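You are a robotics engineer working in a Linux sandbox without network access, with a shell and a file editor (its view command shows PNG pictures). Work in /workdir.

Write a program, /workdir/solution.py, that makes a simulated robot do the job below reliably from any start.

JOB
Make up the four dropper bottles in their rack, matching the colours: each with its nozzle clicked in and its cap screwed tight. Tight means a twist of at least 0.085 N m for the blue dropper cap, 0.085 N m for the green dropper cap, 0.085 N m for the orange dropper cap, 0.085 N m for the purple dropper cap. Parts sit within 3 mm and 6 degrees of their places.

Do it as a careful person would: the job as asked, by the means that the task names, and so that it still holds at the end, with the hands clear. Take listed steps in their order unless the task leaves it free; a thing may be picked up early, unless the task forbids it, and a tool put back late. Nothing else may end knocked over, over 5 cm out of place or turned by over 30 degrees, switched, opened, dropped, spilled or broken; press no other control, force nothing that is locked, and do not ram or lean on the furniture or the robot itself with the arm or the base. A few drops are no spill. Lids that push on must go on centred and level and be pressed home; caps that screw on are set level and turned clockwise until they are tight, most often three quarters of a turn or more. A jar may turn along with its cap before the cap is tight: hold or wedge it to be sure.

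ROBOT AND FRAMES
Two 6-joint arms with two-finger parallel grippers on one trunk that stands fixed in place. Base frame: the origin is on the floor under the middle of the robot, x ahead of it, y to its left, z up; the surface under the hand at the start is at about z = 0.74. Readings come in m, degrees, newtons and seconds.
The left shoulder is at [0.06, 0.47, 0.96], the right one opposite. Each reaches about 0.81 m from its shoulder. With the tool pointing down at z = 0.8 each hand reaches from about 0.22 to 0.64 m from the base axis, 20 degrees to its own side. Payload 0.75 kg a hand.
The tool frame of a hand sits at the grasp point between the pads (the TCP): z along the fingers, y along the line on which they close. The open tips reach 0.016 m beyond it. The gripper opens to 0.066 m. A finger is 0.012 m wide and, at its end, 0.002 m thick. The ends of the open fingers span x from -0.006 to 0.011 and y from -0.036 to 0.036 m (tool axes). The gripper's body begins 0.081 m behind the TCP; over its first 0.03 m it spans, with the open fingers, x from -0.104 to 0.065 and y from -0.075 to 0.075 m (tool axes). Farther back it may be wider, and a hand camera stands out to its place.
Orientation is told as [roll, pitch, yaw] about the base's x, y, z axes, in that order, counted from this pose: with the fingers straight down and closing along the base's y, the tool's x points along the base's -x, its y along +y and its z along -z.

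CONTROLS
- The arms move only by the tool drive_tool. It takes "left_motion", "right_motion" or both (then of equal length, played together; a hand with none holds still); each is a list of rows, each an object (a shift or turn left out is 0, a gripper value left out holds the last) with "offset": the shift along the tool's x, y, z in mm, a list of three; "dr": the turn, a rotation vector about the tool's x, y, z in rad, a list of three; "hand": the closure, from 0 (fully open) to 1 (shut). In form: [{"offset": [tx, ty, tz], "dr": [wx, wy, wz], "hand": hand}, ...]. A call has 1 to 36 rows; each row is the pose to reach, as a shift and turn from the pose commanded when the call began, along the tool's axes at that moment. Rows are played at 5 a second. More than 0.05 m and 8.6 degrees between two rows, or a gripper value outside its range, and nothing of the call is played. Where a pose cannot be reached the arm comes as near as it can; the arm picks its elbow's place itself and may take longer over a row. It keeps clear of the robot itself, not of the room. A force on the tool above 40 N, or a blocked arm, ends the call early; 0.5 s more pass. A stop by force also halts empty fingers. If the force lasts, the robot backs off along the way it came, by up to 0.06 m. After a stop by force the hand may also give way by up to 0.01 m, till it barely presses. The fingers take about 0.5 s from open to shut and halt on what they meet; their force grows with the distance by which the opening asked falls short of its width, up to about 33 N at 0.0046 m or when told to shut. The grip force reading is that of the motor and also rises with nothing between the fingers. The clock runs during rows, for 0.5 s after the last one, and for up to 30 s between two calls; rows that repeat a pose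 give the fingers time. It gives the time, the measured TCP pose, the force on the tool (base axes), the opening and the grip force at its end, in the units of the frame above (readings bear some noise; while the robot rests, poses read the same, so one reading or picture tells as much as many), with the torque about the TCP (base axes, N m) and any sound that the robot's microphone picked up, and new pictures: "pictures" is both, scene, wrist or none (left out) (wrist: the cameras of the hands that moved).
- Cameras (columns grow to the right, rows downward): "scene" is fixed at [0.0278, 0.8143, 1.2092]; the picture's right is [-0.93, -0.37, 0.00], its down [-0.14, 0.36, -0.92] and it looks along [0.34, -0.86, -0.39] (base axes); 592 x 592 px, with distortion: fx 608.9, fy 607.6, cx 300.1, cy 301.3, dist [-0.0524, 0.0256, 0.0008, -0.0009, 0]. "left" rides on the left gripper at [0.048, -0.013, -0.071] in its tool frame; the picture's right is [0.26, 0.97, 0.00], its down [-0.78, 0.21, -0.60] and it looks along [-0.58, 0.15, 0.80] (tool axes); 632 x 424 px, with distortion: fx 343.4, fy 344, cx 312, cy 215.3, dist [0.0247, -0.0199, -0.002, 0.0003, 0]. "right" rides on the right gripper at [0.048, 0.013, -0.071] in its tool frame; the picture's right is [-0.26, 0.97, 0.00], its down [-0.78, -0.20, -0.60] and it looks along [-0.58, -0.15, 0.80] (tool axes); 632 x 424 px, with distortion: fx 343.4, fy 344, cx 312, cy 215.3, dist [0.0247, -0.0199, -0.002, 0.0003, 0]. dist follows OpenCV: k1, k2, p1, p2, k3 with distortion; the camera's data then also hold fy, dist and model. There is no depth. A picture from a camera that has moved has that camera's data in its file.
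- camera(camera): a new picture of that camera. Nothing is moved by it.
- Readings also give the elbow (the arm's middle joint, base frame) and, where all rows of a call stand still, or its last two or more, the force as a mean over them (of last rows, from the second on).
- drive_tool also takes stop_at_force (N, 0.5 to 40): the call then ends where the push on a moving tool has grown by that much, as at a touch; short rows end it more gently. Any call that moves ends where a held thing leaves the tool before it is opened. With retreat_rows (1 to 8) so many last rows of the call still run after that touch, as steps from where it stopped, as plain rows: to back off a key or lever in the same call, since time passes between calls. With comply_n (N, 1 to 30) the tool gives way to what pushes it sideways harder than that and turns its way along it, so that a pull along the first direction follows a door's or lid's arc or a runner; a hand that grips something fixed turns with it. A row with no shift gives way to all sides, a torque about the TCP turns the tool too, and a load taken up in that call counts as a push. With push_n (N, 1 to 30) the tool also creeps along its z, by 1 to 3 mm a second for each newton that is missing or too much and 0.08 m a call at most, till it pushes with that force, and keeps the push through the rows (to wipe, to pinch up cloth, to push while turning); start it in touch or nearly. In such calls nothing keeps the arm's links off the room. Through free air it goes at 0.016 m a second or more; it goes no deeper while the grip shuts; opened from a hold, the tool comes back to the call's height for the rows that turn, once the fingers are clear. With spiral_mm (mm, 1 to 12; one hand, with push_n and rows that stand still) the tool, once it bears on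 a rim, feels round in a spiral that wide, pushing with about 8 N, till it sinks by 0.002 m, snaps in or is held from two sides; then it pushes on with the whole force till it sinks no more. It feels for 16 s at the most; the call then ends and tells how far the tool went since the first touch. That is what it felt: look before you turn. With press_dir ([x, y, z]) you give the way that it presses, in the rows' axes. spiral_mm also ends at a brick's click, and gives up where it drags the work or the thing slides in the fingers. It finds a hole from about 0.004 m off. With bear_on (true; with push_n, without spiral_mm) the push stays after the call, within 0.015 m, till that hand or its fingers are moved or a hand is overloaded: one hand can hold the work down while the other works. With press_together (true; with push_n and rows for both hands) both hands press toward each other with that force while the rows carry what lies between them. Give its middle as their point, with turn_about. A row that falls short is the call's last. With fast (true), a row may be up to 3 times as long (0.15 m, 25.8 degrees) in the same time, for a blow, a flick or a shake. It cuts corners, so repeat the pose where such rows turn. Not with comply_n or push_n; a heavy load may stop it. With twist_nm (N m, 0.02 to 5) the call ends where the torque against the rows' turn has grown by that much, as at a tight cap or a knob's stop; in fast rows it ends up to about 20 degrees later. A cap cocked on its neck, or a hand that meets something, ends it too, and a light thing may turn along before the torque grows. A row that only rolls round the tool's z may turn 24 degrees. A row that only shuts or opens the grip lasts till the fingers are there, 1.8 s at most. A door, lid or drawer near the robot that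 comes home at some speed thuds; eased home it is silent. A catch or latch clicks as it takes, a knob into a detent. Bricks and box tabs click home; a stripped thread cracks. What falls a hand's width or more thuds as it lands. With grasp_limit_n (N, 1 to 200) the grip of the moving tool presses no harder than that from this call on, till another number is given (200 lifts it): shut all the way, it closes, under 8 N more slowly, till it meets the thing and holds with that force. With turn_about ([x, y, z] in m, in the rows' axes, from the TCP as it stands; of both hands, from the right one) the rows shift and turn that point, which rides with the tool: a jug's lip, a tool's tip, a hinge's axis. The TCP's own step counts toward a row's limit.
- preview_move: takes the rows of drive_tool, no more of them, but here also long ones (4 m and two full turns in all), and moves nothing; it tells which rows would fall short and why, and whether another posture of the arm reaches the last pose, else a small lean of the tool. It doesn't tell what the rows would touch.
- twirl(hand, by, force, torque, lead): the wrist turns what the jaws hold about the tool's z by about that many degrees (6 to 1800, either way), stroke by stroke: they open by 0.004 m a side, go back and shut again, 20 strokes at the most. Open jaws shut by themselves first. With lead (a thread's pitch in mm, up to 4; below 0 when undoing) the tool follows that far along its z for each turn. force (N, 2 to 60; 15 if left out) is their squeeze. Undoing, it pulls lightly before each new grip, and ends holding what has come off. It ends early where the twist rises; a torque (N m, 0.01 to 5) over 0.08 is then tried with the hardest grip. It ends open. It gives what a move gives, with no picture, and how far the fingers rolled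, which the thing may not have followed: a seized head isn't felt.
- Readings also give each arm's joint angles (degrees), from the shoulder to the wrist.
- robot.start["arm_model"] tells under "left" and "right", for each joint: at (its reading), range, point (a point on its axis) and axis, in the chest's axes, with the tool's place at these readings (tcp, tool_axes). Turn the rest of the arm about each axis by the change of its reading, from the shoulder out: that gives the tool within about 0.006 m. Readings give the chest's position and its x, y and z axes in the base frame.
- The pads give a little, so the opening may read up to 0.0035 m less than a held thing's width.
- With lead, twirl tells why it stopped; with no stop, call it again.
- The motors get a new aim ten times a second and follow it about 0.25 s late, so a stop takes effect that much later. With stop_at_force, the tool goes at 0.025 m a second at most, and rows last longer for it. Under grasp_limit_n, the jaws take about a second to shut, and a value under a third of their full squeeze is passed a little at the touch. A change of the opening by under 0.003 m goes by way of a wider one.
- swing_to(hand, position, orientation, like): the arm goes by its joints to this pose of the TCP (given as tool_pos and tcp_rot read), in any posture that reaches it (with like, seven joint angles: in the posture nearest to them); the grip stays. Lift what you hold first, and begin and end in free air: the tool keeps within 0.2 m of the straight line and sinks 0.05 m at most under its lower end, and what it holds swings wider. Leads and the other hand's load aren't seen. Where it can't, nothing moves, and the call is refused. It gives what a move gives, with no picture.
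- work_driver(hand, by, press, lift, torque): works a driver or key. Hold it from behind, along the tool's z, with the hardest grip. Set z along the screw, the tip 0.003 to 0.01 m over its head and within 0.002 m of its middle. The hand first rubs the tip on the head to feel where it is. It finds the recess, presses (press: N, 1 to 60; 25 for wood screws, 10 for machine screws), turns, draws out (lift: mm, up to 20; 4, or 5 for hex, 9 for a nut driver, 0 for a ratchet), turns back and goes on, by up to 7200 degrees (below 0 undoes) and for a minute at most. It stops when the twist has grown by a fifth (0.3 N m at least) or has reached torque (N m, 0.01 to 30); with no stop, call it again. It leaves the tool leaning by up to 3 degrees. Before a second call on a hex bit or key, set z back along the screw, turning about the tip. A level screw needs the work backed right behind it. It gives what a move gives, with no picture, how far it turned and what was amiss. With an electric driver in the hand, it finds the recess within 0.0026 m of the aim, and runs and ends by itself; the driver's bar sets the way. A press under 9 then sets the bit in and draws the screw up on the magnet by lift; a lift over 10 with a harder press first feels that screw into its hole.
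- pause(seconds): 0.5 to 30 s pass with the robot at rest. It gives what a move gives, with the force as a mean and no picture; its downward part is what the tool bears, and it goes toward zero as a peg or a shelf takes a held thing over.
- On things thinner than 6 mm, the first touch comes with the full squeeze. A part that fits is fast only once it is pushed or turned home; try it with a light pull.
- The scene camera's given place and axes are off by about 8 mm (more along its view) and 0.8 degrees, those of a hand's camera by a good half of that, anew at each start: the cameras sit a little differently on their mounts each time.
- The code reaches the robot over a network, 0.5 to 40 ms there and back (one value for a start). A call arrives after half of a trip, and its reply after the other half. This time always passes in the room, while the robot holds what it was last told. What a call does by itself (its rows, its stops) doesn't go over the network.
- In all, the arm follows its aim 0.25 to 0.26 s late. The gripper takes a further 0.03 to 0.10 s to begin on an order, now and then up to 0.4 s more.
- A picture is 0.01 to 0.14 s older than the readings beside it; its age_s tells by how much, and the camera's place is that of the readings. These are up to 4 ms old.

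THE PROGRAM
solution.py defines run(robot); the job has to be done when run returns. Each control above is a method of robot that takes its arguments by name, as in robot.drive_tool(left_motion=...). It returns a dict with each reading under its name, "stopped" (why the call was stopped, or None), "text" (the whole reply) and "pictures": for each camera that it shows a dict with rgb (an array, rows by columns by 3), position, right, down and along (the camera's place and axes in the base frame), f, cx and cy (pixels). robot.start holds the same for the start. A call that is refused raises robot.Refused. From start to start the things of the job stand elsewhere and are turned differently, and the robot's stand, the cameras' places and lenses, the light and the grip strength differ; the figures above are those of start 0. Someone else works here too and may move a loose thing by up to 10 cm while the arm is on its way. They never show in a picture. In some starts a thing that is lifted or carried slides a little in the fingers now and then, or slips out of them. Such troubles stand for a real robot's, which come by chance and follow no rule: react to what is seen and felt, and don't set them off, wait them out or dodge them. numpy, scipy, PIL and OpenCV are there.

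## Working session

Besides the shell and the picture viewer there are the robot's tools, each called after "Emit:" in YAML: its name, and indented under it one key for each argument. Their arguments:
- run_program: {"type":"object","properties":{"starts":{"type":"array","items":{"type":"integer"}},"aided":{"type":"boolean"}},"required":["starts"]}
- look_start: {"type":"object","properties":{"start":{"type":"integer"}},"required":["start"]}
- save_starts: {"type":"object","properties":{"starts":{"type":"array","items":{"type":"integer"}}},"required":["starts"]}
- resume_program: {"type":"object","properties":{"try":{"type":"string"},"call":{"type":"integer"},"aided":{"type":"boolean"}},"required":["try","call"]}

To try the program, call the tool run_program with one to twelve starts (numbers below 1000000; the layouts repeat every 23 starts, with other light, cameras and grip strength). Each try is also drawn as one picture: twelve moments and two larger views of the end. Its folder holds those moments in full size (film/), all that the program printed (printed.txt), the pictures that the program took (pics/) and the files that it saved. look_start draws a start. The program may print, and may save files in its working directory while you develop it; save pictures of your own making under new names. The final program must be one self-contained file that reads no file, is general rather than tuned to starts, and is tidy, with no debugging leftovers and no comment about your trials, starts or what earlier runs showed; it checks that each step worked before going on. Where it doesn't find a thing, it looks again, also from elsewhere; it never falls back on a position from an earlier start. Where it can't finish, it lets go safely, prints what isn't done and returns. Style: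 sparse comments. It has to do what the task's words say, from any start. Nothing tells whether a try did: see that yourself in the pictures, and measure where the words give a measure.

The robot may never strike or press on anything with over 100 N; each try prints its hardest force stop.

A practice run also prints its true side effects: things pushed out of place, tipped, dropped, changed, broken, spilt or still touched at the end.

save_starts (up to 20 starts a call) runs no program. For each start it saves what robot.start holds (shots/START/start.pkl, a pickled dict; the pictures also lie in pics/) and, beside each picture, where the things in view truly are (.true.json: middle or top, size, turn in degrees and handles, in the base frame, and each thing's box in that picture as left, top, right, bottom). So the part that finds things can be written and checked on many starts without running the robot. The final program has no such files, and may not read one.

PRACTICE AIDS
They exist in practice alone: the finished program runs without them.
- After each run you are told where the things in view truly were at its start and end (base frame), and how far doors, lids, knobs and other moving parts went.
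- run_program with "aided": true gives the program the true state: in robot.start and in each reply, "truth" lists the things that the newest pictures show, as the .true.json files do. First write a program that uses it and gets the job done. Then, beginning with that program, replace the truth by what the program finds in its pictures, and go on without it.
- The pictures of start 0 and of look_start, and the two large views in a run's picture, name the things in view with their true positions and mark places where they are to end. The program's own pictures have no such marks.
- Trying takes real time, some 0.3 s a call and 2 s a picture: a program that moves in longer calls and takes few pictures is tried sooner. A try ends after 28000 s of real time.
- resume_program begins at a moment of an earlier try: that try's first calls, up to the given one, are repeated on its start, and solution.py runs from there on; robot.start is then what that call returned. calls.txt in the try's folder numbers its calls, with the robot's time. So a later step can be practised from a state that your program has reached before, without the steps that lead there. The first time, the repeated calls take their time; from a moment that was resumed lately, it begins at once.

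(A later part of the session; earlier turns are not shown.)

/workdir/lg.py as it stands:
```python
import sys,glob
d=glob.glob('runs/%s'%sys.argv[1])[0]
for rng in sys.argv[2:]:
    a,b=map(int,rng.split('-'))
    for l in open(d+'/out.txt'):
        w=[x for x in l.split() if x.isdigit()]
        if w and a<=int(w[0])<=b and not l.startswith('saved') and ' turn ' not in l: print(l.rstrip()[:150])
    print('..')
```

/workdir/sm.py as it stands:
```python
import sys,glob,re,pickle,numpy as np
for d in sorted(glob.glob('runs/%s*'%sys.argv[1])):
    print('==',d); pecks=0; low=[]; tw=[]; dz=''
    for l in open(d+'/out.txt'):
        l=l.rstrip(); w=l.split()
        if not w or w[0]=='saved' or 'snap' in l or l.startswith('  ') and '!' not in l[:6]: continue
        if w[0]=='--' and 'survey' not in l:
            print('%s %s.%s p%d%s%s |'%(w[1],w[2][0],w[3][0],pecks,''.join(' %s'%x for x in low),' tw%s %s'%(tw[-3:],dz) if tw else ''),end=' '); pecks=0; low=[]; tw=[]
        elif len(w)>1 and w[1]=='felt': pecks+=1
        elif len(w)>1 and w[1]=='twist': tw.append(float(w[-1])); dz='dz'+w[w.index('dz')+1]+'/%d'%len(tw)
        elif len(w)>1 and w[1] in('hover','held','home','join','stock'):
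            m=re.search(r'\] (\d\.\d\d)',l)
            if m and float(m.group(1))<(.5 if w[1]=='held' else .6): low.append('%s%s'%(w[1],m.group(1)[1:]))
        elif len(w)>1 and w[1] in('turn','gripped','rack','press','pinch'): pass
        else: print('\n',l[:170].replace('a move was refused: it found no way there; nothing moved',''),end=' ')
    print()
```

Emit:
run_program:
  starts: [69,70,71,73,75,77,78,79,81,82,86,89]
  aided: true

```text
start 69: the simulator could not run this start; take another

start 70: the program ran to its end; ended at 1713 s after 1205 calls; force stops 0; side effects: none; picture: runs/043_start70/film.png
truly, at the start (base frame, m): dropper rack middle [0.416, 0.095, 0.751], turned 167.0 degrees; blue dropper bottle middle [0.416, 0.486, 0.778], turned 98.0 degrees; green dropper bottle middle [0.469, 0.226, 0.774], turned 169.0 degrees; orange dropper bottle middle [0.344, 0.211, 0.774], turned -154.0 degrees; purple dropper bottle middle [0.655, 0.391, 0.774], turned -150.0 degrees; blue dropper nozzle middle [0.286, -0.2, 0.752], turned 46.0 degrees; blue dropper cap middle [0.538, -0.058, 0.758], turned -23.0 degrees; green dropper nozzle middle [0.554, 0.005, 0.752], turned 47.0 degrees; green dropper cap middle [0.292, -0.086, 0.758], turned 117.0 degrees; orange dropper nozzle middle [0.292, -0.329, 0.752], turned -168.0 degrees; orange dropper cap middle [0.293, -0.129, 0.758], turned -104.0 degrees; purple dropper nozzle middle [0.326, -0.354, 0.752], turned -97.0 degrees; purple dropper cap middle [0.517, -0.332, 0.758], turned 78.0 degrees; job tray middle [0.425, -0.173, 0.748], turned -90.0 degrees; leaflet middle [0.685, 0.114, 0.873], turned -92.0 degrees; job tray middle [0.387, 0.392, 0.746], turned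 -70.0 degrees
truly, at the end (base frame, m): dropper rack middle [0.416, 0.095, 0.751], turned 167.0 degrees; blue dropper bottle middle [0.5, 0.074, 0.78], turned -43.0 degrees; green dropper bottle middle [0.444, 0.086, 0.78], turned 22.0 degrees; orange dropper bottle middle [0.388, 0.1, 0.78], turned 58.0 degrees; purple dropper bottle middle [0.331, 0.112, 0.78], turned 50.0 degrees; blue dropper cap middle [0.5, 0.074, 0.82], turned -173.0 degrees; green dropper cap middle [0.444, 0.086, 0.82], turned -67.0 degrees; orange dropper cap middle [0.388, 0.1, 0.82], turned -93.0 degrees; purple dropper cap middle [0.331, 0.112, 0.82], turned -145.0 degrees; job tray middle [0.387, 0.392, 0.746], turned -70.0 degrees; face cloth middle [0.558, -0.658, 0.759], its own corners [[0.604, -0.759, 0.743], [0.611, -0.622, 0.746], [0.521, -0.53, 0.743], [0.481, -0.71, 0.744]], 32% lying open

start 71: the program ran to its end; ended at 1874 s after 1363 calls; force stops 0; side effects: none; picture: runs/043_start71/film.png
truly, at the start (base frame, m): dropper rack middle [0.511, 0.009, 0.751], turned -126.0 degrees; blue dropper bottle middle [0.314, 0.121, 0.774], turned 147.0 degrees; green dropper bottle middle [0.503, 0.158, 0.774], turned 167.0 degrees; orange dropper bottle middle [0.317, 0.258, 0.774], turned -159.0 degrees; purple dropper bottle middle [0.607, 0.349, 0.774], turned -128.0 degrees; blue dropper nozzle middle [0.343, -0.333, 0.752], turned 164.0 degrees; blue dropper cap middle [0.348, -0.244, 0.758], turned -131.0 degrees; green dropper nozzle middle [0.462, -0.411, 0.752], turned -96.0 degrees; green dropper cap middle [0.478, -0.294, 0.762], turned -119.0 degrees; orange dropper nozzle middle [0.335, -0.039, 0.752], turned 178.0 degrees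; orange dropper cap middle [0.517, -0.303, 0.762], turned -83.0 degrees; purple dropper nozzle middle [0.549, -0.436, 0.752], turned -74.0 degrees; purple dropper cap middle [0.583, -0.271, 0.762], turned -59.0 degrees; job tray middle [0.475, 0.297, 0.746], turned -90.0 degrees; job tray middle [0.505, -0.267, 0.748], turned -93.0 degrees; leaflet middle [0.738, -0.001, 0.873], turned -87.0 degrees
truly, at the end (base frame, m): dropper rack middle [0.512, 0.009, 0.751], turned -127.0 degrees; blue dropper bottle middle [0.566, 0.077, 0.78], turned -67.0 degrees; green dropper bottle middle [0.531, 0.03, 0.78], turned 6.0 degrees; orange dropper bottle middle [0.496, -0.016, 0.78], turned -58.0 degrees; purple dropper bottle middle [0.462, -0.063, 0.78], turned 127.0 degrees; blue dropper cap middle [0.566, 0.077, 0.82], turned 77.0 degrees; green dropper cap middle [0.531, 0.03, 0.82], turned 47.0 degrees; orange dropper cap middle [0.496, -0.016, 0.82], turned 141.0 degrees; purple dropper cap middle [0.462, -0.063, 0.82], turned 156.0 degrees

start 73: the program ran to its end; ended at 1720 s after 1248 calls; force stops 0; side effects: none; picture: runs/043_start73/film.png
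truly, at the start (base frame, m): dropper rack middle [0.463, 0.049, 0.751], turned -90.0 degrees; blue dropper bottle middle [0.388, 0.194, 0.774], turned -1.0 degrees; green dropper bottle middle [0.545, 0.198, 0.774], turned 35.0 degrees; orange dropper bottle middle [0.446, 0.514, 0.774], turned 62.0 degrees; purple dropper bottle middle [0.307, 0.2, 0.774], turned -166.0 degrees; blue dropper nozzle middle [0.577, 0.024, 0.752], turned -136.0 degrees; blue dropper cap middle [0.462, -0.259, 0.762], turned 116.0 degrees; green dropper nozzle middle [0.34, -0.073, 0.752], turned 56.0 degrees; green dropper cap middle [0.365, 0.081, 0.758], turned 152.0 degrees; orange dropper nozzle middle [0.597, 0.103, 0.752], turned 156.0 degrees; orange dropper cap middle [0.448, -0.116, 0.758], turned -164.0 degrees; purple dropper nozzle middle [0.6, -0.073, 0.752], turned -139.0 degrees; purple dropper cap middle [0.568, -0.248, 0.762], turned -69.0 degrees; job tray middle [0.475, 0.347, 0.746], turned -90.0 degrees; leaflet middle [0.743, 0.065, 0.873], turned -89.0 degrees
truly, at the end (base frame, m): dropper rack middle [0.463, 0.049, 0.751], turned -90.0 degrees; blue dropper bottle middle [0.465, 0.136, 0.78], turned -100.0 degrees; green dropper bottle middle [0.464, 0.078, 0.78], turned -34.0 degrees; orange dropper bottle middle [0.464, 0.021, 0.78], turned 164.0 degrees; purple dropper bottle middle [0.464, -0.037, 0.78], turned -15.0 degrees; blue dropper cap middle [0.465, 0.136, 0.82], turned -8.0 degrees; green dropper cap middle [0.464, 0.078, 0.82], turned 15.0 degrees; orange dropper cap middle [0.464, 0.021, 0.82], turned 61.0 degrees; purple dropper cap middle [0.464, -0.037, 0.82], turned 168.0 degrees; job tray middle [0.475, 0.347, 0.746], turned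 -90.0 degrees
Trying again: the right hand is held up.

start 75: the program ran to its end; ended at 1511 s after 1092 calls; force stops 0; side effects: none; picture: runs/043_start75/film.png
truly, at the start (base frame, m): dropper rack middle [0.431, -0.17, 0.751], turned -177.0 degrees; blue dropper bottle middle [0.478, 0.052, 0.774], turned -113.0 degrees; green dropper bottle middle [0.28, 0.058, 0.774], turned -150.0 degrees; orange dropper bottle middle [0.346, 0.356, 0.774], turned 35.0 degrees; purple dropper bottle middle [0.37, 0.059, 0.774], turned -179.0 degrees; blue dropper cap middle [0.275, -0.333, 0.758], turned 17.0 degrees; green dropper nozzle middle [0.519, -0.346, 0.756], turned 132.0 degrees; green dropper cap middle [0.376, -0.042, 0.758], turned 127.0 degrees; orange dropper nozzle middle [0.508, -0.407, 0.756], turned 152.0 degrees; orange dropper cap middle [0.298, -0.103, 0.758], turned -84.0 degrees; purple dropper nozzle middle [0.573, -0.289, 0.746], turned 25.0 degrees; purple dropper cap middle [0.341, -0.508, 0.758], turned 111.0 degrees; job tray middle [0.425, -0.323, 0.748], turned -90.0 degrees; job tray middle [0.454, 0.208, 0.746], turned -91.0 degrees; leaflet middle [0.693, -0.018, 0.873], turned -91.0 degrees
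truly, at the end (base frame, m): dropper rack middle [0.431, -0.17, 0.751], turned -177.0 degrees; blue dropper bottle middle [0.518, -0.167, 0.78], turned 113.0 degrees; green dropper bottle middle [0.46, -0.171, 0.78], turned 132.0 degrees; orange dropper bottle middle [0.402, -0.173, 0.78], turned -60.0 degrees; purple dropper bottle middle [0.344, -0.176, 0.78], turned -50.0 degrees; blue dropper cap middle [0.518, -0.167, 0.82], turned 53.0 degrees; green dropper cap middle [0.46, -0.171, 0.82], turned -23.0 degrees; orange dropper cap middle [0.402, -0.173, 0.82], turned 120.0 degrees; purple dropper cap middle [0.344, -0.176, 0.82], turned 28.0 degrees; job tray middle [0.425, -0.323, 0.748], turned -90.0 degrees

start 77: the program ran to its end; ended at 1703 s after 1233 calls; force stops 0; side effects: none; picture: runs/043_start77/film.png
truly, at the start (base frame, m): dropper rack middle [0.47, 0.089, 0.751], turned -100.0 degrees; blue dropper bottle middle [0.493, 0.367, 0.778], turned -138.0 degrees; green dropper bottle middle [0.504, 0.489, 0.774], turned -53.0 degrees; orange dropper bottle middle [0.558, 0.191, 0.774], turned 79.0 degrees; purple dropper bottle middle [0.607, 0.394, 0.774], turned -79.0 degrees; blue dropper nozzle middle [0.611, -0.224, 0.752], turned 105.0 degrees; blue dropper cap middle [0.399, -0.229, 0.762], turned 177.0 degrees; green dropper nozzle middle [0.415, -0.307, 0.75], turned 123.0 degrees; green dropper cap middle [0.703, -0.381, 0.758], turned -68.0 degrees; orange dropper nozzle middle [0.334, -0.059, 0.752], turned -24.0 degrees; orange dropper cap middle [0.567, -0.378, 0.758], turned -9.0 degrees; purple dropper nozzle middle [0.319, 0.035, 0.752], turned -135.0 degrees; purple dropper cap middle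 [0.331, 0.129, 0.758], turned -66.0 degrees; job tray middle [0.486, 0.339, 0.746], turned -90.0 degrees; job tray middle [0.475, -0.223, 0.748], turned -90.0 degrees; leaflet middle [0.741, -0.009, 0.873], turned -92.0 degrees
truly, at the end (base frame, m): dropper rack middle [0.472, 0.088, 0.751], turned -101.0 degrees; blue dropper bottle middle [0.491, 0.173, 0.78], turned 67.0 degrees; green dropper bottle middle [0.479, 0.117, 0.78], turned 175.0 degrees; orange dropper bottle middle [0.468, 0.06, 0.78], turned 11.0 degrees; purple dropper bottle middle [0.457, 0.003, 0.78], turned 173.0 degrees; blue dropper cap middle [0.491, 0.173, 0.82], turned 35.0 degrees; green dropper cap middle [0.479, 0.117, 0.82], turned -180.0 degrees; orange dropper cap middle [0.468, 0.06, 0.82], turned -53.0 degrees; purple dropper cap middle [0.457, 0.003, 0.82], turned 126.0 degrees; job tray middle [0.486, 0.339, 0.746], turned -90.0 degrees

start 78: the program did not end by itself; ended at 129 s after 114 calls; force stops 0; side effects: none; picture: runs/043_start78/film.png
truly, at the start (base frame, m): dropper rack middle [0.297, 0.122, 0.751], turned 85.0 degrees; blue dropper bottle middle [0.412, 0.245, 0.774], turned -139.0 degrees; green dropper bottle middle [0.388, 0.393, 0.778], turned 15.0 degrees; orange dropper bottle middle [0.526, 0.155, 0.774], turned 106.0 degrees; purple dropper bottle middle [0.311, 0.282, 0.774], turned 28.0 degrees; blue dropper nozzle middle [0.541, 0.088, 0.752], turned 82.0 degrees; blue dropper cap middle [0.48, -0.044, 0.758], turned 157.0 degrees; green dropper nozzle middle [0.354, -0.21, 0.756], turned 69.0 degrees; green dropper cap middle [0.503, 0.211, 0.758], turned 121.0 degrees; orange dropper nozzle middle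 [0.464, 0.114, 0.752], turned 44.0 degrees; orange dropper cap middle [0.302, -0.109, 0.762], turned -8.0 degrees; purple dropper nozzle middle [0.526, 0.051, 0.752], turned 57.0 degrees; purple dropper cap middle [0.443, -0.274, 0.762], turned -21.0 degrees; job tray middle [0.368, -0.193, 0.748], turned -90.0 degrees; job tray middle [0.425, 0.397, 0.746], turned -90.0 degrees; leaflet middle [0.693, 0.13, 0.873], turned -92.0 degrees
truly, at the end (base frame, m): dropper rack middle [0.297, 0.122, 0.751], turned 85.0 degrees; blue dropper bottle middle [0.412, 0.245, 0.774], turned -139.0 degrees; green dropper bottle middle [0.388, 0.393, 0.778], turned 15.0 degrees; orange dropper bottle middle [0.526, 0.155, 0.774], turned 106.0 degrees; purple dropper bottle middle [0.311, 0.282, 0.774], turned 28.0 degrees; blue dropper nozzle middle [0.541, 0.088, 0.752], turned 82.0 degrees; blue dropper cap middle [0.48, -0.044, 0.758], turned 157.0 degrees; green dropper nozzle middle [0.354, -0.21, 0.756], turned 69.0 degrees; green dropper cap middle [0.503, 0.211, 0.758], turned 121.0 degrees; orange dropper nozzle middle [0.464, 0.114, 0.752], turned 44.0 degrees; orange dropper cap middle [0.302, -0.109, 0.762], turned -8.0 degrees; purple dropper nozzle middle [0.526, 0.051, 0.752], turned 57.0 degrees; purple dropper cap middle [0.443, -0.274, 0.762], turned -21.0 degrees; job tray middle [0.425, 0.397, 0.746], turned -90.0 degrees; face cloth middle [0.558, -0.658, 0.759], its own corners [[0.604, -0.758, 0.743], [0.611, -0.622, 0.746], [0.521, -0.53, 0.743], [0.482, -0.71, 0.744]], 32% lying open

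start 79: the program ran to its end; ended at 1658 s after 1203 calls; force stops 0; side effects: none; picture: runs/043_start79/film.png
truly, at the start (base frame, m): dropper rack middle [0.486, 0.0, 0.751], turned -40.0 degrees; blue dropper bottle middle [0.31, 0.056, 0.774], turned -50.0 degrees; green dropper bottle middle [0.609, 0.304, 0.774], turned -71.0 degrees; orange dropper bottle middle [0.396, 0.194, 0.774], turned -109.0 degrees; purple dropper bottle middle [0.457, 0.172, 0.774], turned 129.0 degrees; blue dropper nozzle middle [0.601, -0.309, 0.752], turned 12.0 degrees; blue dropper cap middle [0.558, -0.157, 0.762], turned 48.0 degrees; green dropper nozzle middle [0.596, -0.125, 0.752], turned 3.0 degrees; green dropper cap middle [0.344, -0.155, 0.758], turned 18.0 degrees; orange dropper nozzle middle [0.587, 0.13, 0.752], turned -32.0 degrees; orange dropper cap middle [0.536, -0.362, 0.758], turned 42.0 degrees; purple dropper nozzle middle [0.671, -0.305, 0.752], turned 112.0 degrees; purple dropper cap middle [0.408, -0.235, 0.762], turned 91.0 degrees; job tray middle [0.475, -0.223, 0.748], turned -90.0 degrees; job tray middle [0.427, 0.371, 0.746], turned -73.0 degrees
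truly, at the end (base frame, m): dropper rack middle [0.487, 0.0, 0.751], turned -39.0 degrees; blue dropper bottle middle [0.421, 0.057, 0.78], turned -137.0 degrees; green dropper bottle middle [0.466, 0.02, 0.78], turned 88.0 degrees; orange dropper bottle middle [0.511, -0.016, 0.78], turned -11.0 degrees; purple dropper bottle middle [0.556, -0.053, 0.78], turned -56.0 degrees; blue dropper cap middle [0.421, 0.057, 0.82], turned -87.0 degrees; green dropper cap middle [0.466, 0.02, 0.82], turned -15.0 degrees; orange dropper cap middle [0.511, -0.016, 0.82], turned -74.0 degrees; purple dropper cap middle [0.556, -0.053, 0.82], turned 27.0 degrees; job tray middle [0.427, 0.371, 0.746], turned -73.0 degrees

start 81: the program did not end by itself; ended at 108 s after 111 calls; force stops 0; side effects: none; picture: runs/043_start81/film.png
truly, at the start (base frame, m): dropper rack middle [0.314, 0.247, 0.751], turned -75.0 degrees; blue dropper bottle middle [0.258, 0.48, 0.774], turned -84.0 degrees; green dropper bottle middle [0.541, 0.175, 0.774], turned -160.0 degrees; orange dropper bottle middle [0.428, 0.22, 0.774], turned -174.0 degrees; purple dropper bottle middle [0.381, 0.405, 0.778], turned 136.0 degrees; blue dropper nozzle middle [0.518, 0.113, 0.752], turned 125.0 degrees; blue dropper cap middle [0.441, -0.248, 0.758], turned 13.0 degrees; green dropper nozzle middle [0.451, -0.005, 0.756], turned 84.0 degrees; green dropper cap middle [0.533, -0.037, 0.762], turned -17.0 degrees; orange dropper nozzle middle [0.412, -0.099, 0.756], turned 43.0 degrees; orange dropper cap middle [0.382, 0.082, 0.758], turned 96.0 degrees; purple dropper nozzle middle [0.302, 0.045, 0.752], turned -24.0 degrees; purple dropper cap middle [0.526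, -0.161, 0.762], turned -14.0 degrees; job tray middle [0.441, -0.079, 0.748], turned -93.0 degrees; leaflet middle [0.693, 0.256, 0.873], turned -92.0 degrees; job tray middle [0.443, 0.491, 0.746], turned -87.0 degrees
truly, at the end (base frame, m): dropper rack middle [0.314, 0.247, 0.751], turned -75.0 degrees; blue dropper bottle middle [0.258, 0.48, 0.774], turned -84.0 degrees; green dropper bottle middle [0.541, 0.175, 0.774], turned -160.0 degrees; orange dropper bottle middle [0.428, 0.22, 0.774], turned -174.0 degrees; purple dropper bottle middle [0.381, 0.405, 0.778], turned 136.0 degrees; blue dropper nozzle middle [0.518, 0.113, 0.752], turned 125.0 degrees; blue dropper cap middle [0.441, -0.248, 0.758], turned 13.0 degrees; green dropper nozzle middle [0.451, -0.005, 0.756], turned 84.0 degrees; green dropper cap middle [0.533, -0.037, 0.762], turned -17.0 degrees; orange dropper nozzle middle [0.412, -0.099, 0.756], turned 43.0 degrees; orange dropper cap middle [0.382, 0.082, 0.758], turned 96.0 degrees; purple dropper nozzle middle [0.302, 0.045, 0.752], turned -24.0 degrees; purple dropper cap middle [0.526, -0.161, 0.762], turned -14.0 degrees; leaflet middle [0.693, 0.256, 0.873], turned -92.0 degrees; job tray middle [0.441, -0.079, 0.748], turned -93.0 degrees; job tray middle [0.443, 0.491, 0.746], turned -87.0 degrees

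start 82: the simulator could not run this start; take another

start 86: the program ran to its end; ended at 1779 s after 1297 calls; force stops 0; side effects: none; picture: runs/043_start86/film.png
truly, at the start (base frame, m): dropper rack middle [0.498, 0.066, 0.751], turned -93.0 degrees; blue dropper bottle middle [0.345, 0.362, 0.778], turned 95.0 degrees; green dropper bottle middle [0.604, 0.316, 0.774], turned 24.0 degrees; orange dropper bottle middle [0.582, 0.199, 0.774], turned 26.0 degrees; purple dropper bottle middle [0.422, 0.349, 0.778], turned 42.0 degrees; blue dropper nozzle middle [0.568, 0.012, 0.752], turned -175.0 degrees; blue dropper cap middle [0.304, -0.308, 0.758], turned -34.0 degrees; green dropper nozzle middle [0.422, 0.003, 0.752], turned 156.0 degrees; green dropper cap middle [0.572, -0.033, 0.758], turned 140.0 degrees; orange dropper nozzle middle [0.333, -0.212, 0.752], turned -69.0 degrees; orange dropper cap middle [0.391, -0.256, 0.762], turned 61.0 degrees; purple dropper nozzle middle [0.459, -0.375, 0.752], turned 109.0 degrees; purple dropper cap middle [0.421, 0.053, 0.758], turned -129.0 degrees; job tray middle [0.475, -0.223, 0.748], turned -90.0 degrees; job tray middle [0.432, 0.37, 0.746], turned -85.0 degrees
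truly, at the end (base frame, m): dropper rack middle [0.498, 0.066, 0.751], turned -93.0 degrees; blue dropper bottle middle [0.505, 0.152, 0.78], turned -110.0 degrees; green dropper bottle middle [0.502, 0.095, 0.78], turned -105.0 degrees; orange dropper bottle middle [0.499, 0.037, 0.78], turned -165.0 degrees; purple dropper bottle middle [0.495, -0.021, 0.78], turned 128.0 degrees; blue dropper cap middle [0.505, 0.152, 0.82], turned -30.0 degrees; green dropper cap middle [0.502, 0.095, 0.82], turned -35.0 degrees; orange dropper cap middle [0.499, 0.037, 0.82], turned -156.0 degrees; purple dropper cap middle [0.495, -0.021, 0.82], turned 38.0 degrees; job tray middle [0.431, 0.37, 0.746], turned -85.0 degrees

start 89: the program ran to its end; ended at 2426 s after 1782 calls; force stops 0; side effects: none; picture: runs/043_start89/film.png
truly, at the start (base frame, m): dropper rack middle [0.494, -0.061, 0.751], turned 178.0 degrees; blue dropper bottle middle [0.525, 0.423, 0.778], turned 155.0 degrees; green dropper bottle middle [0.424, 0.06, 0.774], turned -149.0 degrees; orange dropper bottle middle [0.474, 0.173, 0.774], turned -76.0 degrees; purple dropper bottle middle [0.304, 0.183, 0.774], turned 150.0 degrees; blue dropper nozzle middle [0.389, 0.131, 0.752], turned 46.0 degrees; blue dropper cap middle [0.66, -0.163, 0.758], turned -13.0 degrees; green dropper nozzle middle [0.492, -0.151, 0.75], turned 76.0 degrees; green dropper cap middle [0.401, 0.227, 0.758], turned -129.0 degrees; orange dropper nozzle middle [0.314, 0.074, 0.752], turned 47.0 degrees; orange dropper cap middle [0.511, 0.075, 0.758], turned -174.0 degrees; purple dropper nozzle middle [0.323, -0.309, 0.752], turned 147.0 degrees; purple dropper cap middle [0.31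, -0.165, 0.758], turned -174.0 degrees; job tray middle [0.465, 0.387, 0.746], turned -81.0 degrees; job tray middle [0.492, -0.22, 0.748], turned -89.0 degrees; leaflet middle [0.734, 0.128, 0.873], turned -91.0 degrees
truly, at the end (base frame, m): dropper rack middle [0.493, -0.061, 0.751], turned 178.0 degrees; blue dropper bottle middle [0.581, -0.066, 0.78], turned -8.0 degrees; green dropper bottle middle [0.522, -0.064, 0.78], turned 75.0 degrees; orange dropper bottle middle [0.464, -0.062, 0.78], turned 124.0 degrees; purple dropper bottle middle [0.407, -0.059, 0.78], turned -57.0 degrees; blue dropper cap middle [0.581, -0.066, 0.821], turned -169.0 degrees; green dropper cap middle [0.522, -0.064, 0.82], turned -27.0 degrees; orange dropper cap middle [0.464, -0.062, 0.82], turned -87.0 degrees; purple dropper cap middle [0.407, -0.059, 0.82], turned 44.0 degrees; job tray middle [0.465, 0.387, 0.746], turned -81.0 degrees
Trying again: the left hand is held up.
Trying again: the blue nozzle is not in the fingers.
```

```bash
cd /workdir; for s in 78 81; do ls -la runs/043_start$s | head -20; tail -5 runs/043_start$s/printed.txt; tail -3 runs/043_start$s/calls.txt; cat runs/043_start$s/out.txt | tail; done; ls runs | tail -13; free -m; df -h /workdir | tail -1; cat /sys/fs/cgroup/memory.max /sys/fs/cgroup/memory.events 2>/dev/null; dmesg 2>/dev/null | tail -5
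```

```text
total 1092
drwxr-xr-x  4 agent agent   4096 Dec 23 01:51 .
drwxr-xr-x 84 agent agent   4096 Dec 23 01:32 ..
-rw-r--r--  1 agent agent   2024 Jan  1  1970 calls.txt
drwxr-xr-x  2 agent agent   4096 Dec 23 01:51 film
-rw-r--r--  1 agent agent 992802 Jan  1  1970 film.png
-rw-r--r--  1 agent agent      0 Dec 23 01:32 out.txt
drwxr-xr-x  2 agent agent   4096 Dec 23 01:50 pics
-rw-r--r--  1 agent agent      0 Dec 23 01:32 printed.txt
-rw-r--r--  1 agent agent  99316 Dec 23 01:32 solution.py
112 127.3 s swing_to
113 128.5 s pause
114 128.8 s camera
total 1024
drwxr-xr-x  4 agent agent   4096 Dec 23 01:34 .
drwxr-xr-x 84 agent agent   4096 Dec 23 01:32 ..
-rw-r--r--  1 agent agent   1954 Jan  1  1970 calls.txt
drwxr-xr-x  2 agent agent   4096 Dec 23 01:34 film
-rw-r--r--  1 agent agent 923392 Jan  1  1970 film.png
-rw-r--r--  1 agent agent      0 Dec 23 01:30 out.txt
drwxr-xr-x  2 agent agent   4096 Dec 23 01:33 pics
-rw-r--r--  1 agent agent      0 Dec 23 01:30 printed.txt
-rw-r--r--  1 agent agent  99316 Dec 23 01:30 solution.py
109 107.0 s swing_to
110 108.0 s pause
111 108.0 s camera
042_start49
043_start69
043_start70
043_start71
043_start73
043_start75
043_start77
043_start78
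043_start79
043_start81
043_start82
043_start86
043_start89
               total        used        free      shared  buff/cache   available
Mem:            3984         290        3776          13          85        3694
Swap:              0           0           0
/dev/vda        252G   12G   70G  14% /
```

```bash
cd /workdir; for s in 70 71 73 75 77 79 86 89; do python sm.py 043_start$s; done
```

```text
== runs/043_start70

 -- 113 survey rms 0.22 lost [] err [] odd [] 152 b.b p1 | 181 g.b p1 | 210 o.b p1 | 246 p.b p1 | 289 b.n p1 | 327 o.n p1 | 365 p.n p1 | 403 g.n p1 | 425 b.c p0 | 507 b.c p3 | 535 g.c p0 | 588 g.c p1 held.38 | 669 o.c p1 | 740 p.c p1 | 851 b.b p1 tw[0.2, 0.17, 0.18] dz40/15 | 971 g.b p1 hover.58 held.44 tw[0.17, 0.23, 0.2] dz40/19 | 1078 o.b p1 tw[0.18, 0.21, 0.21] dz40/21 | 1187 p.b p1 tw[0.21, 0.16, 0.22] dz41/23 | 
 UNDONE [] 
 calls 1205 pics 104 clock 1713 real 3766 cpu 104 
== runs/043_start71

 -- 111 survey rms 0.23 lost [] err [] odd [] 147 p.b p1 | 178 o.b p1 | 223 g.b p1 | 272 b.b p2 | 306 b.n p0 | 341 b.n p1 | 378 g.n p1 | 407 o.n p1 | 441 p.n p1 | 467 b.c p0 | 539 b.c p1 | 567 g.c p0 held.42 | 704 g.c p6 held.45 | 802 o.c p3 | 862 p.c p1 | 974 g.b p1 tw[0.15, 0.2, 0.24] dz40/20 | 1085 b.b p2 tw[0.13, 0.19, 0.2] dz41/13 | 1195 o.b p1 tw[0.15, 0.18, 0.2] dz40/16 | 1343 p.b p5 tw[0.14, 0.21, 0.21] dz41/12 | 
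 UNDONE [] 
 calls 1363 pics 106 clock 1874 real 3931 cpu 110 
== runs/043_start73

 -- 113 survey rms 0.24 lost [] err [] odd [] 145 p.b p1 | 177 o.b p1 | 226 g.b p3 | 257 b.b p1 | 291 g.n p1 | 330 o.n p1 | 370 p.n p1 | 411 b.n p1 | 441 b.c p0 | 519 b.c p3 | 
 610 FAULT Blocked the right hand is held up @ settle < seat_cap < fetch < attempt 631 o.c p4 | 696 p.c p1 | 756 g.c p1 | 907 o.b p1 tw[0.2, 0.19, 0.21] dz41/46 | 1025 p.b p1 tw[0.14, 0.23, 0.19] dz40/11 | 1122 g.b p2 tw[0.17, 0.14, 0.24] dz40/9 | 1229 b.b p1 tw[0.17, 0.21, 0.27] dz40/13 | 
 UNDONE [] 
 calls 1248 pics 105 clock 1720 real 3705 cpu 159 
== runs/043_start75

 -- 111 survey rms 0.18 lost [] err [] odd [('purple nozzle', array([ 0.9, -0.3, -0.2]))] 146 b.b p1 | 176 g.b p1 | 201 o.b p0 | 240 p.b p1 | 274 o.b p1 | 314 b.n p1 | 352 g.n p1 | 387 o.n p1 | 416 p.n p0 | 453 p.n p0 | 491 p.n p1 held.37 home.59 | 544 b.c p1 | 597 g.c p1 | 654 o.c p1 | 712 p.c p1 | 814 b.b p1 tw[0.16, 0.19, 0.24] dz41/12 | 899 g.b p1 tw[0.13, 0.19, 0.21] dz40/5 | 983 o.b p1 tw[0.18, 0.19, 0.21] dz40/6 | 1075 p.b p1 tw[0.19, 0.22, 0.29] dz40/8 | 
 UNDONE [] 
 calls 1092 pics 107 clock 1511 real 3425 cpu 116 
== runs/043_start77

 -- 115 survey rms 0.17 lost [] err [] odd [('green nozzle', array([ 0.9, -0.2, -0.3]))] 154 p.b p1 | 192 o.b p1 | 225 g.b p1 | 257 b.b p1 | 284 b.n p0 | 326 b.n p1 | 354 g.n p0 | 
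    !! 373 swing_to Refusal('') 390 g.n p0 | 424 g.n p1 | 455 o.n p1 | 498 p.n p1 | 529 b.c p0 | 582 b.c p1 | 619 g.c p0 held.44 | 649 o.c p0 | 705 o.c p1 | 778 p.c p1 | 831 g.c p1 | 933 p.b p1 tw[0.19, 0.23, 0.2] dz41/12 | 1024 o.b p1 tw[0.17, 0.23, 0.2] dz40/12 | 1114 g.b p1 tw[0.2, 0.18, 0.21] dz40/11 | 1215 b.b p1 tw[0.18, 0.2, 0.24] dz41/16 | 
 UNDONE [] 
 calls 1232 pics 112 clock 1703 real 3615 cpu 112 
== runs/043_start79

 -- 111 survey rms 0.23 lost [] err [('green bottle', array([-6.8,  3.7,  0. ])), ('orange bottle', array([-6.3,  3.9,  0.1])), ('purple bottle', array([-5.5,  4.5,  0. ]) 139 p.b p0 | 172 o.b p1 | 211 p.b p1 | 248 g.b p1 | 279 b.b p1 | 315 o.n p1 | 357 p.n p1 | 388 b.n p1 | 419 g.n p1 | 503 p.c p1 | 577 o.c p1 | 643 b.c p1 | 730 g.c p1 | 854 p.b p1 tw[0.15, 0.17, 0.2] dz40/28 | 960 o.b p1 tw[0.19, 0.14, 0.24] dz41/15 | 1084 g.b p1 tw[0.16, 0.21, 0.19] dz40/22 | 1185 b.b p1 tw[0.17, 0.17, 0.22] dz41/16 | 
 UNDONE [] 
 calls 1203 pics 102 clock 1658 real 3719 cpu 100 
== runs/043_start86

 -- 113 survey rms 0.23 lost [] err [('purple nozzle', array([-7.3, -3.6,  0. ])), ('blue cap', array([-7. , -2.8,  0. ])), ('orange cap', array([-6.1, -3.5,  0. ]))] odd  144 b.n p0 | 173 g.c p0 | 213 p.b p1 | 247 o.b p1 | 280 g.b p1 | 316 b.b p1 | 357 g.n p1 | 399 o.n p1 | 433 p.n p1 | 472 b.n p1 | 501 b.c p0 | 
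    !! 516 swing_to Refusal('') 
    !! 518 swing_to Refusal('') 535 b.c p0 | 568 o.c p0 | 635 o.c p1 | 705 p.c p1 | 769 g.c p1 | 829 b.c p1 | 930 p.b p1 tw[0.2, 0.22, 0.11] dz41/11 | 1045 o.b p1 tw[0.2, 0.24, 0.3] dz40/24 | 1164 g.b p2 join.54 tw[0.16, 0.31, 0.17] dz41/16 | 1276 b.b p1 tw[0.19, 0.29, 0.22] dz40/24 | 
 UNDONE [] 
 calls 1295 pics 110 clock 1779 real 3767 cpu 114 
== runs/043_start89

 -- 117 survey rms 0.28 lost [] err [] odd [('green nozzle', array([-0.9,  0.3, -0.2])), ('blue cap', array([ 0., -0., -1.]))] 147 b.b p0 | 194 b.b p3 | 227 g.b p1 | 
 307 FAULT Blocked the left hand is held up @ settle < go_over < touch_down < insert < seat_bottle 349 o.b p4 | 394 p.b p1 | 421 o.b p1 | 426 b.n p0 hover.00 | 466 o.n p1 | 511 b.n p0 stock.00 stock.00 | 
 538 FAULT Fault the blue nozzle is not in the fingers @ check_grip < close_on < pick < fetch < attempt 560 b.n p0 | 565 b.n p0 hover.00 | 
    !! 585 swing_to Refusal('') 601 b.n p0 | 643 b.n p1 | 670 g.n p0 | 
    !! 690 swing_to Refusal('') 706 g.n p0 | 747 g.n p1 | 788 p.n p1 | 817 g.c p0 | 885 g.c p1 | 1039 o.c p5 | 1072 b.c p0 | 
    !! 1084 swing_to Refusal('') 
    !! 1086 swing_to Refusal('') 1101 b.c p0 | 1223 b.c p1 | 1292 p.c p2 | 1426 b.b p1 tw[0.17, 0.16, 0.24] dz41/31 | 1530 g.b p1 tw[0.17, 0.21, 0.21] dz40/11 | 1655 o.b p1 tw[0.21, 0.22, 0.27] dz41/27 | 1759 p.b p2 tw[0.21, 0.21, 0.32] dz40/6 | 
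 UNDONE [] 
 calls 1778 pics 135 clock 2426 real 4651 cpu 154 
```

```bash
cd /workdir; python lg.py 043_start73 520-632 | cut -c1-150; grep " turn " runs/043_start73/out.txt | awk '$1>560 && $1<612'; python lg.py 043_start89 228-350 421-645
```

```text
525 hover orange cap [ 449.1 -112.2  758. ] 0.92 err [1.1 3.8 0. ] t0 y-164
533 gripped orange cap  0.0  r loc [-3.6  0.   5.3] lean 23/-0 w 20.8 F 0
539 held orange cap [471.   32.4 869.9] 0.69 err [ 1.   3.4 -0.1] t0 y-156 r loc [-3.3  0.6  4.8] lean 24/0 w 20.8 F 1
539 home orange bottle [464.3  23.9 780.1] 0.92 err [0.3 2.9 0.1] t0 y-144
551 felt orange cap [464.3  23.9 833.3] 12.2 err [ 1.3  3.9 -0.7] t1 y-156 rel [-2. -1.] bt0 F 6
560 felt orange cap [463.3  23.8 833.3] 12.2 err [1.3 3.8 0.3] t0 y-156 rel [-2.  0.] bt0 F 7
572 felt orange cap [465.   21.6 833.3] 12.2 err [ 2.   3.6 -0.7] t1 y-156 rel [-1. -3.] bt0 F 8
589 felt orange cap [465.8  25.  823.8] 2.6 err [ 1.8  3.  -0.2] t1 y-156 rel [0. 0.] bt1 F 4
610 FAULT Blocked the right hand is held up @ settle < seat_cap < fetch < attempt
631 stock blue bottle [465.1 138.7 779.9] 0.73 err [-0.9  2.7 -0.1] t0 y-99
631 stock green bottle [464.2  80.6 779.3] 0.70 err [ 0.2  2.6 -0.7] t0 y21
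631 stock orange bottle [465.   24.3 781.3] 0.68 err [0.  3.3 1.3] t0 y167
631 stock purple bottle [464.7 -36.5 779.7] 0.78 err [ 0.7  1.5 -0.3] t0 y41
-- 631 orange cap clock 0 real 2414
..
590 turn rel -39 bot y-147 t3 dz 44 [469.8  25.4 823.5]
591 turn rel -53 bot y-148 t3 dz 44 [469.3  24.6 823.7]
599 turn rel -59 bot y-172 t1 dz 44 [466.7  24.1 823.2]
600 turn rel -69 bot y168 t1 dz 44 [468.3  25.4 822.6]
601 turn rel -99 bot y167 t0 dz 43 [469.1  24.1 822.4]
234 hover orange bottle [472.8 169.7 775.1] 0.88 err [-1.2 -3.3  1.1] t0 y-76
242 gripped orange bottle  0.0  l loc [ 1.9 -0.  13.5] lean 35/0 w 28.6 F 0
248 held orange bottle [480.5 -17.9 807.4] 0.83 err [-2.5 -2.9  0.4] t0 y-126 l loc [ 2.  -1.1 13.4] lean 36/-0 w 28.5 F 4
248 rack [492.2 -65.9] 177.7 rms 0.31 [0, 0, 32, 0]
260 felt orange bottle [462.3 -63.7 793.5] 13.5 err [-1.7 -2.7 -0.5] t0 y-126 F 7
273 felt orange bottle [466.9 -68.9 794.3] 14.3 err [-1.1 -2.9 -0.7] t5 y-127 F 8
285 felt orange bottle [463.5 -63.5 794.2] 14.2 err [-1.5 -3.5 -0.8] t7 y-128 F 6
297 felt orange bottle [461.3 -65.7 794.9] 14.9 err [-1.7 -2.7 -0.1] t7 y-127 F 7
307 FAULT Blocked the left hand is held up @ settle < go_over < touch_down < insert < seat_bottle
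311 held orange bottle [461.4 -66.8 857.4] 0.79 err [-2.6 -2.8  0.4] t5 y-127 l loc [ 2.4 -0.8 12.1] lean 42/-0 w 28.5 F -7
315 held orange bottle [466.6  19.8 801.9] 0.79 err [-2.4 -3.2 -0.1] t1 y-94 l loc [ 3.  -0.8 12. ] lean 43/-1 w 28.5 F -6
349 stock blue bottle [579.9 -68.1 779.5] 0.73 err [-2.1 -3.1 -0.5] t0 y52
349 stock green bottle [521.9 -65.7 779.7] 0.72 err [-2.1 -2.7 -0.3] t0 y-161
-- 349 orange bottle clock 0 real 1712
..
421 home orange bottle [462.6 -63.5 780.8] 0.74 err [-2.4 -1.5  0.8] t0 y-113
-- 421 orange bottle clock 0 real 1875
426 hover blue nozzle [387.3 128.9 752. ] 0.00 err [ 10.3 -85.1   0. ] t0 y46
-- 426 blue nozzle clock 0 real 1882
430 hover orange nozzle [312.7  73.4 751.5] 0.91 err [-1.3 -0.6 -0.5] t0 y47
439 pinch 10.3
439 pinch 10.3
440 gripped orange nozzle  0.0  r loc [ 4.7  0.  17. ] lean 17/-0 w 9.7 F -1
444 held orange nozzle [470.5 -56.2 845.3] 0.82 err [-1.5 -1.2 -0.7] t1 y27 r loc [ 4.5  0.3 16.1] lean 17/1 w 9.7 F -4
444 home orange bottle [462.3 -63.9 781.4] 0.92 err [-2.7 -1.9  1.4] t0 y-113
456 felt orange nozzle [460.9 -64.1 825. ] 4.6 err [-1.1 -1.1 -0. ] t1 y27 rel [-3. -1.] bt0 F 5
   ! 461 drive_tool None snap
461 press 16 orange nozzle [462.1 -64.7 818.2] -2.2 err [-1.9 -0.7 -0.8] t1 y27 rel [ 0. -1.] bt2 F 16
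466 home orange bottle [462.2 -64.1 780.6] 0.75 err [-2.8 -2.1  0.6] t0 y-113
-- 466 orange nozzle clock 0 real 1952
487 stock blue nozzle [579.4 -68.4 823.5] 0.00 err [ 202.4 -282.4   71.5] t0 y46
487 stock blue nozzle [579.4 -68.4 823.5] 0.00 err [ 202.4 -282.4   71.5] t0 y46
492 hover blue nozzle [375.3 211.7 752. ] 0.92 err [-1.7 -2.3 -0. ] t0 y46
496 pinch 10.4
496 pinch 10.4
497 gripped blue nozzle  0.0  l loc [ 1.7 -0.  14.6] lean -0/0 w 10.1 F 0
501 held blue nozzle [427.1  71.3 777.4] 0.76 err [-0.9 -3.7 -0.6] t0 y144 l loc [ 3.1 -0.9 14.6] lean 0/-0 w 10.1 F 3
-- 511 blue nozzle clock 676 real 2026
518 hover blue nozzle [418.3  83.2 751.4] 0.92 err [-0.7 -0.8 -0.6] t0 y144
528 pinch 13.6
537 pinch 0.0
538 FAULT Fault the blue nozzle is not in the fingers @ check_grip < close_on < pick < fetch < attempt
560 stock blue bottle [579.5 -68.3 779.4] 0.74 err [-2.5 -3.3 -0.6] t0 y52
560 stock green bottle [521.5 -65.7 779.4] 0.70 err [-2.5 -2.7 -0.6] t0 y-161
560 stock orange bottle [462.7 -64.2 779.5] 0.77 err [-2.3 -2.2 -0.5] t0 y-113
560 stock purple bottle [404.8 -62.  779.8] 0.78 err [-2.2 -2.  -0.2] t0 y-23
-- 560 blue nozzle clock 0 real 2090
565 hover blue nozzle [418.3  83.2 751.4] 0.00 err [ -5.7 -26.8   4.4] t101 y-175
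-- 565 blue nozzle clock 0 real 2098
572 hover blue nozzle [423.  107.4 745.3] 0.92 err [-1.  -2.6 -1.7] t101 y-175
581 pinch 13.9
581 pinch 13.9
582 gripped blue nozzle  0.0  l loc [ 2.  -0.  12.6] lean 59/0 w 13.0 F 1
   !! 585 swing_to Refusal('a move was refused: it found no way there; nothing moved')
590 held blue nozzle [419.  99. 778.] 0.92 err [-1. -3.  0.] t11 y-58 l loc [ 2.  -1.5 11.5] lean 61/-6 w 13.0 F 4
-- 601 blue nozzle clock 799 real 2152
609 hover blue nozzle [417.6 104.9 751.7] 0.92 err [-1.4 -1.1 -0.3] t0 y-58
613 pinch 11.0
613 pinch 11.0
614 gripped blue nozzle  0.0  r loc [ 5.4 -0.  17.2] lean 35/0 w 9.8 F 0
619 held blue nozzle [577.1 -67.8 840.8] 0.82 err [-1.9 -1.8 -0.2] t0 y-78 r loc [ 5.2  0.2 16.5] lean 35/0 w 9.8 F 2
619 home blue bottle [578.6 -68.2 780.3] 0.70 err [-3.4 -3.2  0.3] t0 y52
635 felt blue nozzle [578.8 -67.8 821.8] 2.5 err [-1.2 -1.8 -1.2] t1 y-79 rel [-1. -1.] bt1 F 7
   ! 638 drive_tool None snap
638 press 20 blue nozzle [577.9 -68.7 815.7] -3.6 err [-1.1 -1.7 -2.3] t2 y-80 rel [-1. -1.] bt1 F 13
643 home blue bottle [578.3 -68.2 779.1] 0.81 err [-2.7 -2.2 -0.9] t0 y52
-- 643 blue nozzle clock 0 real 2236
..
```

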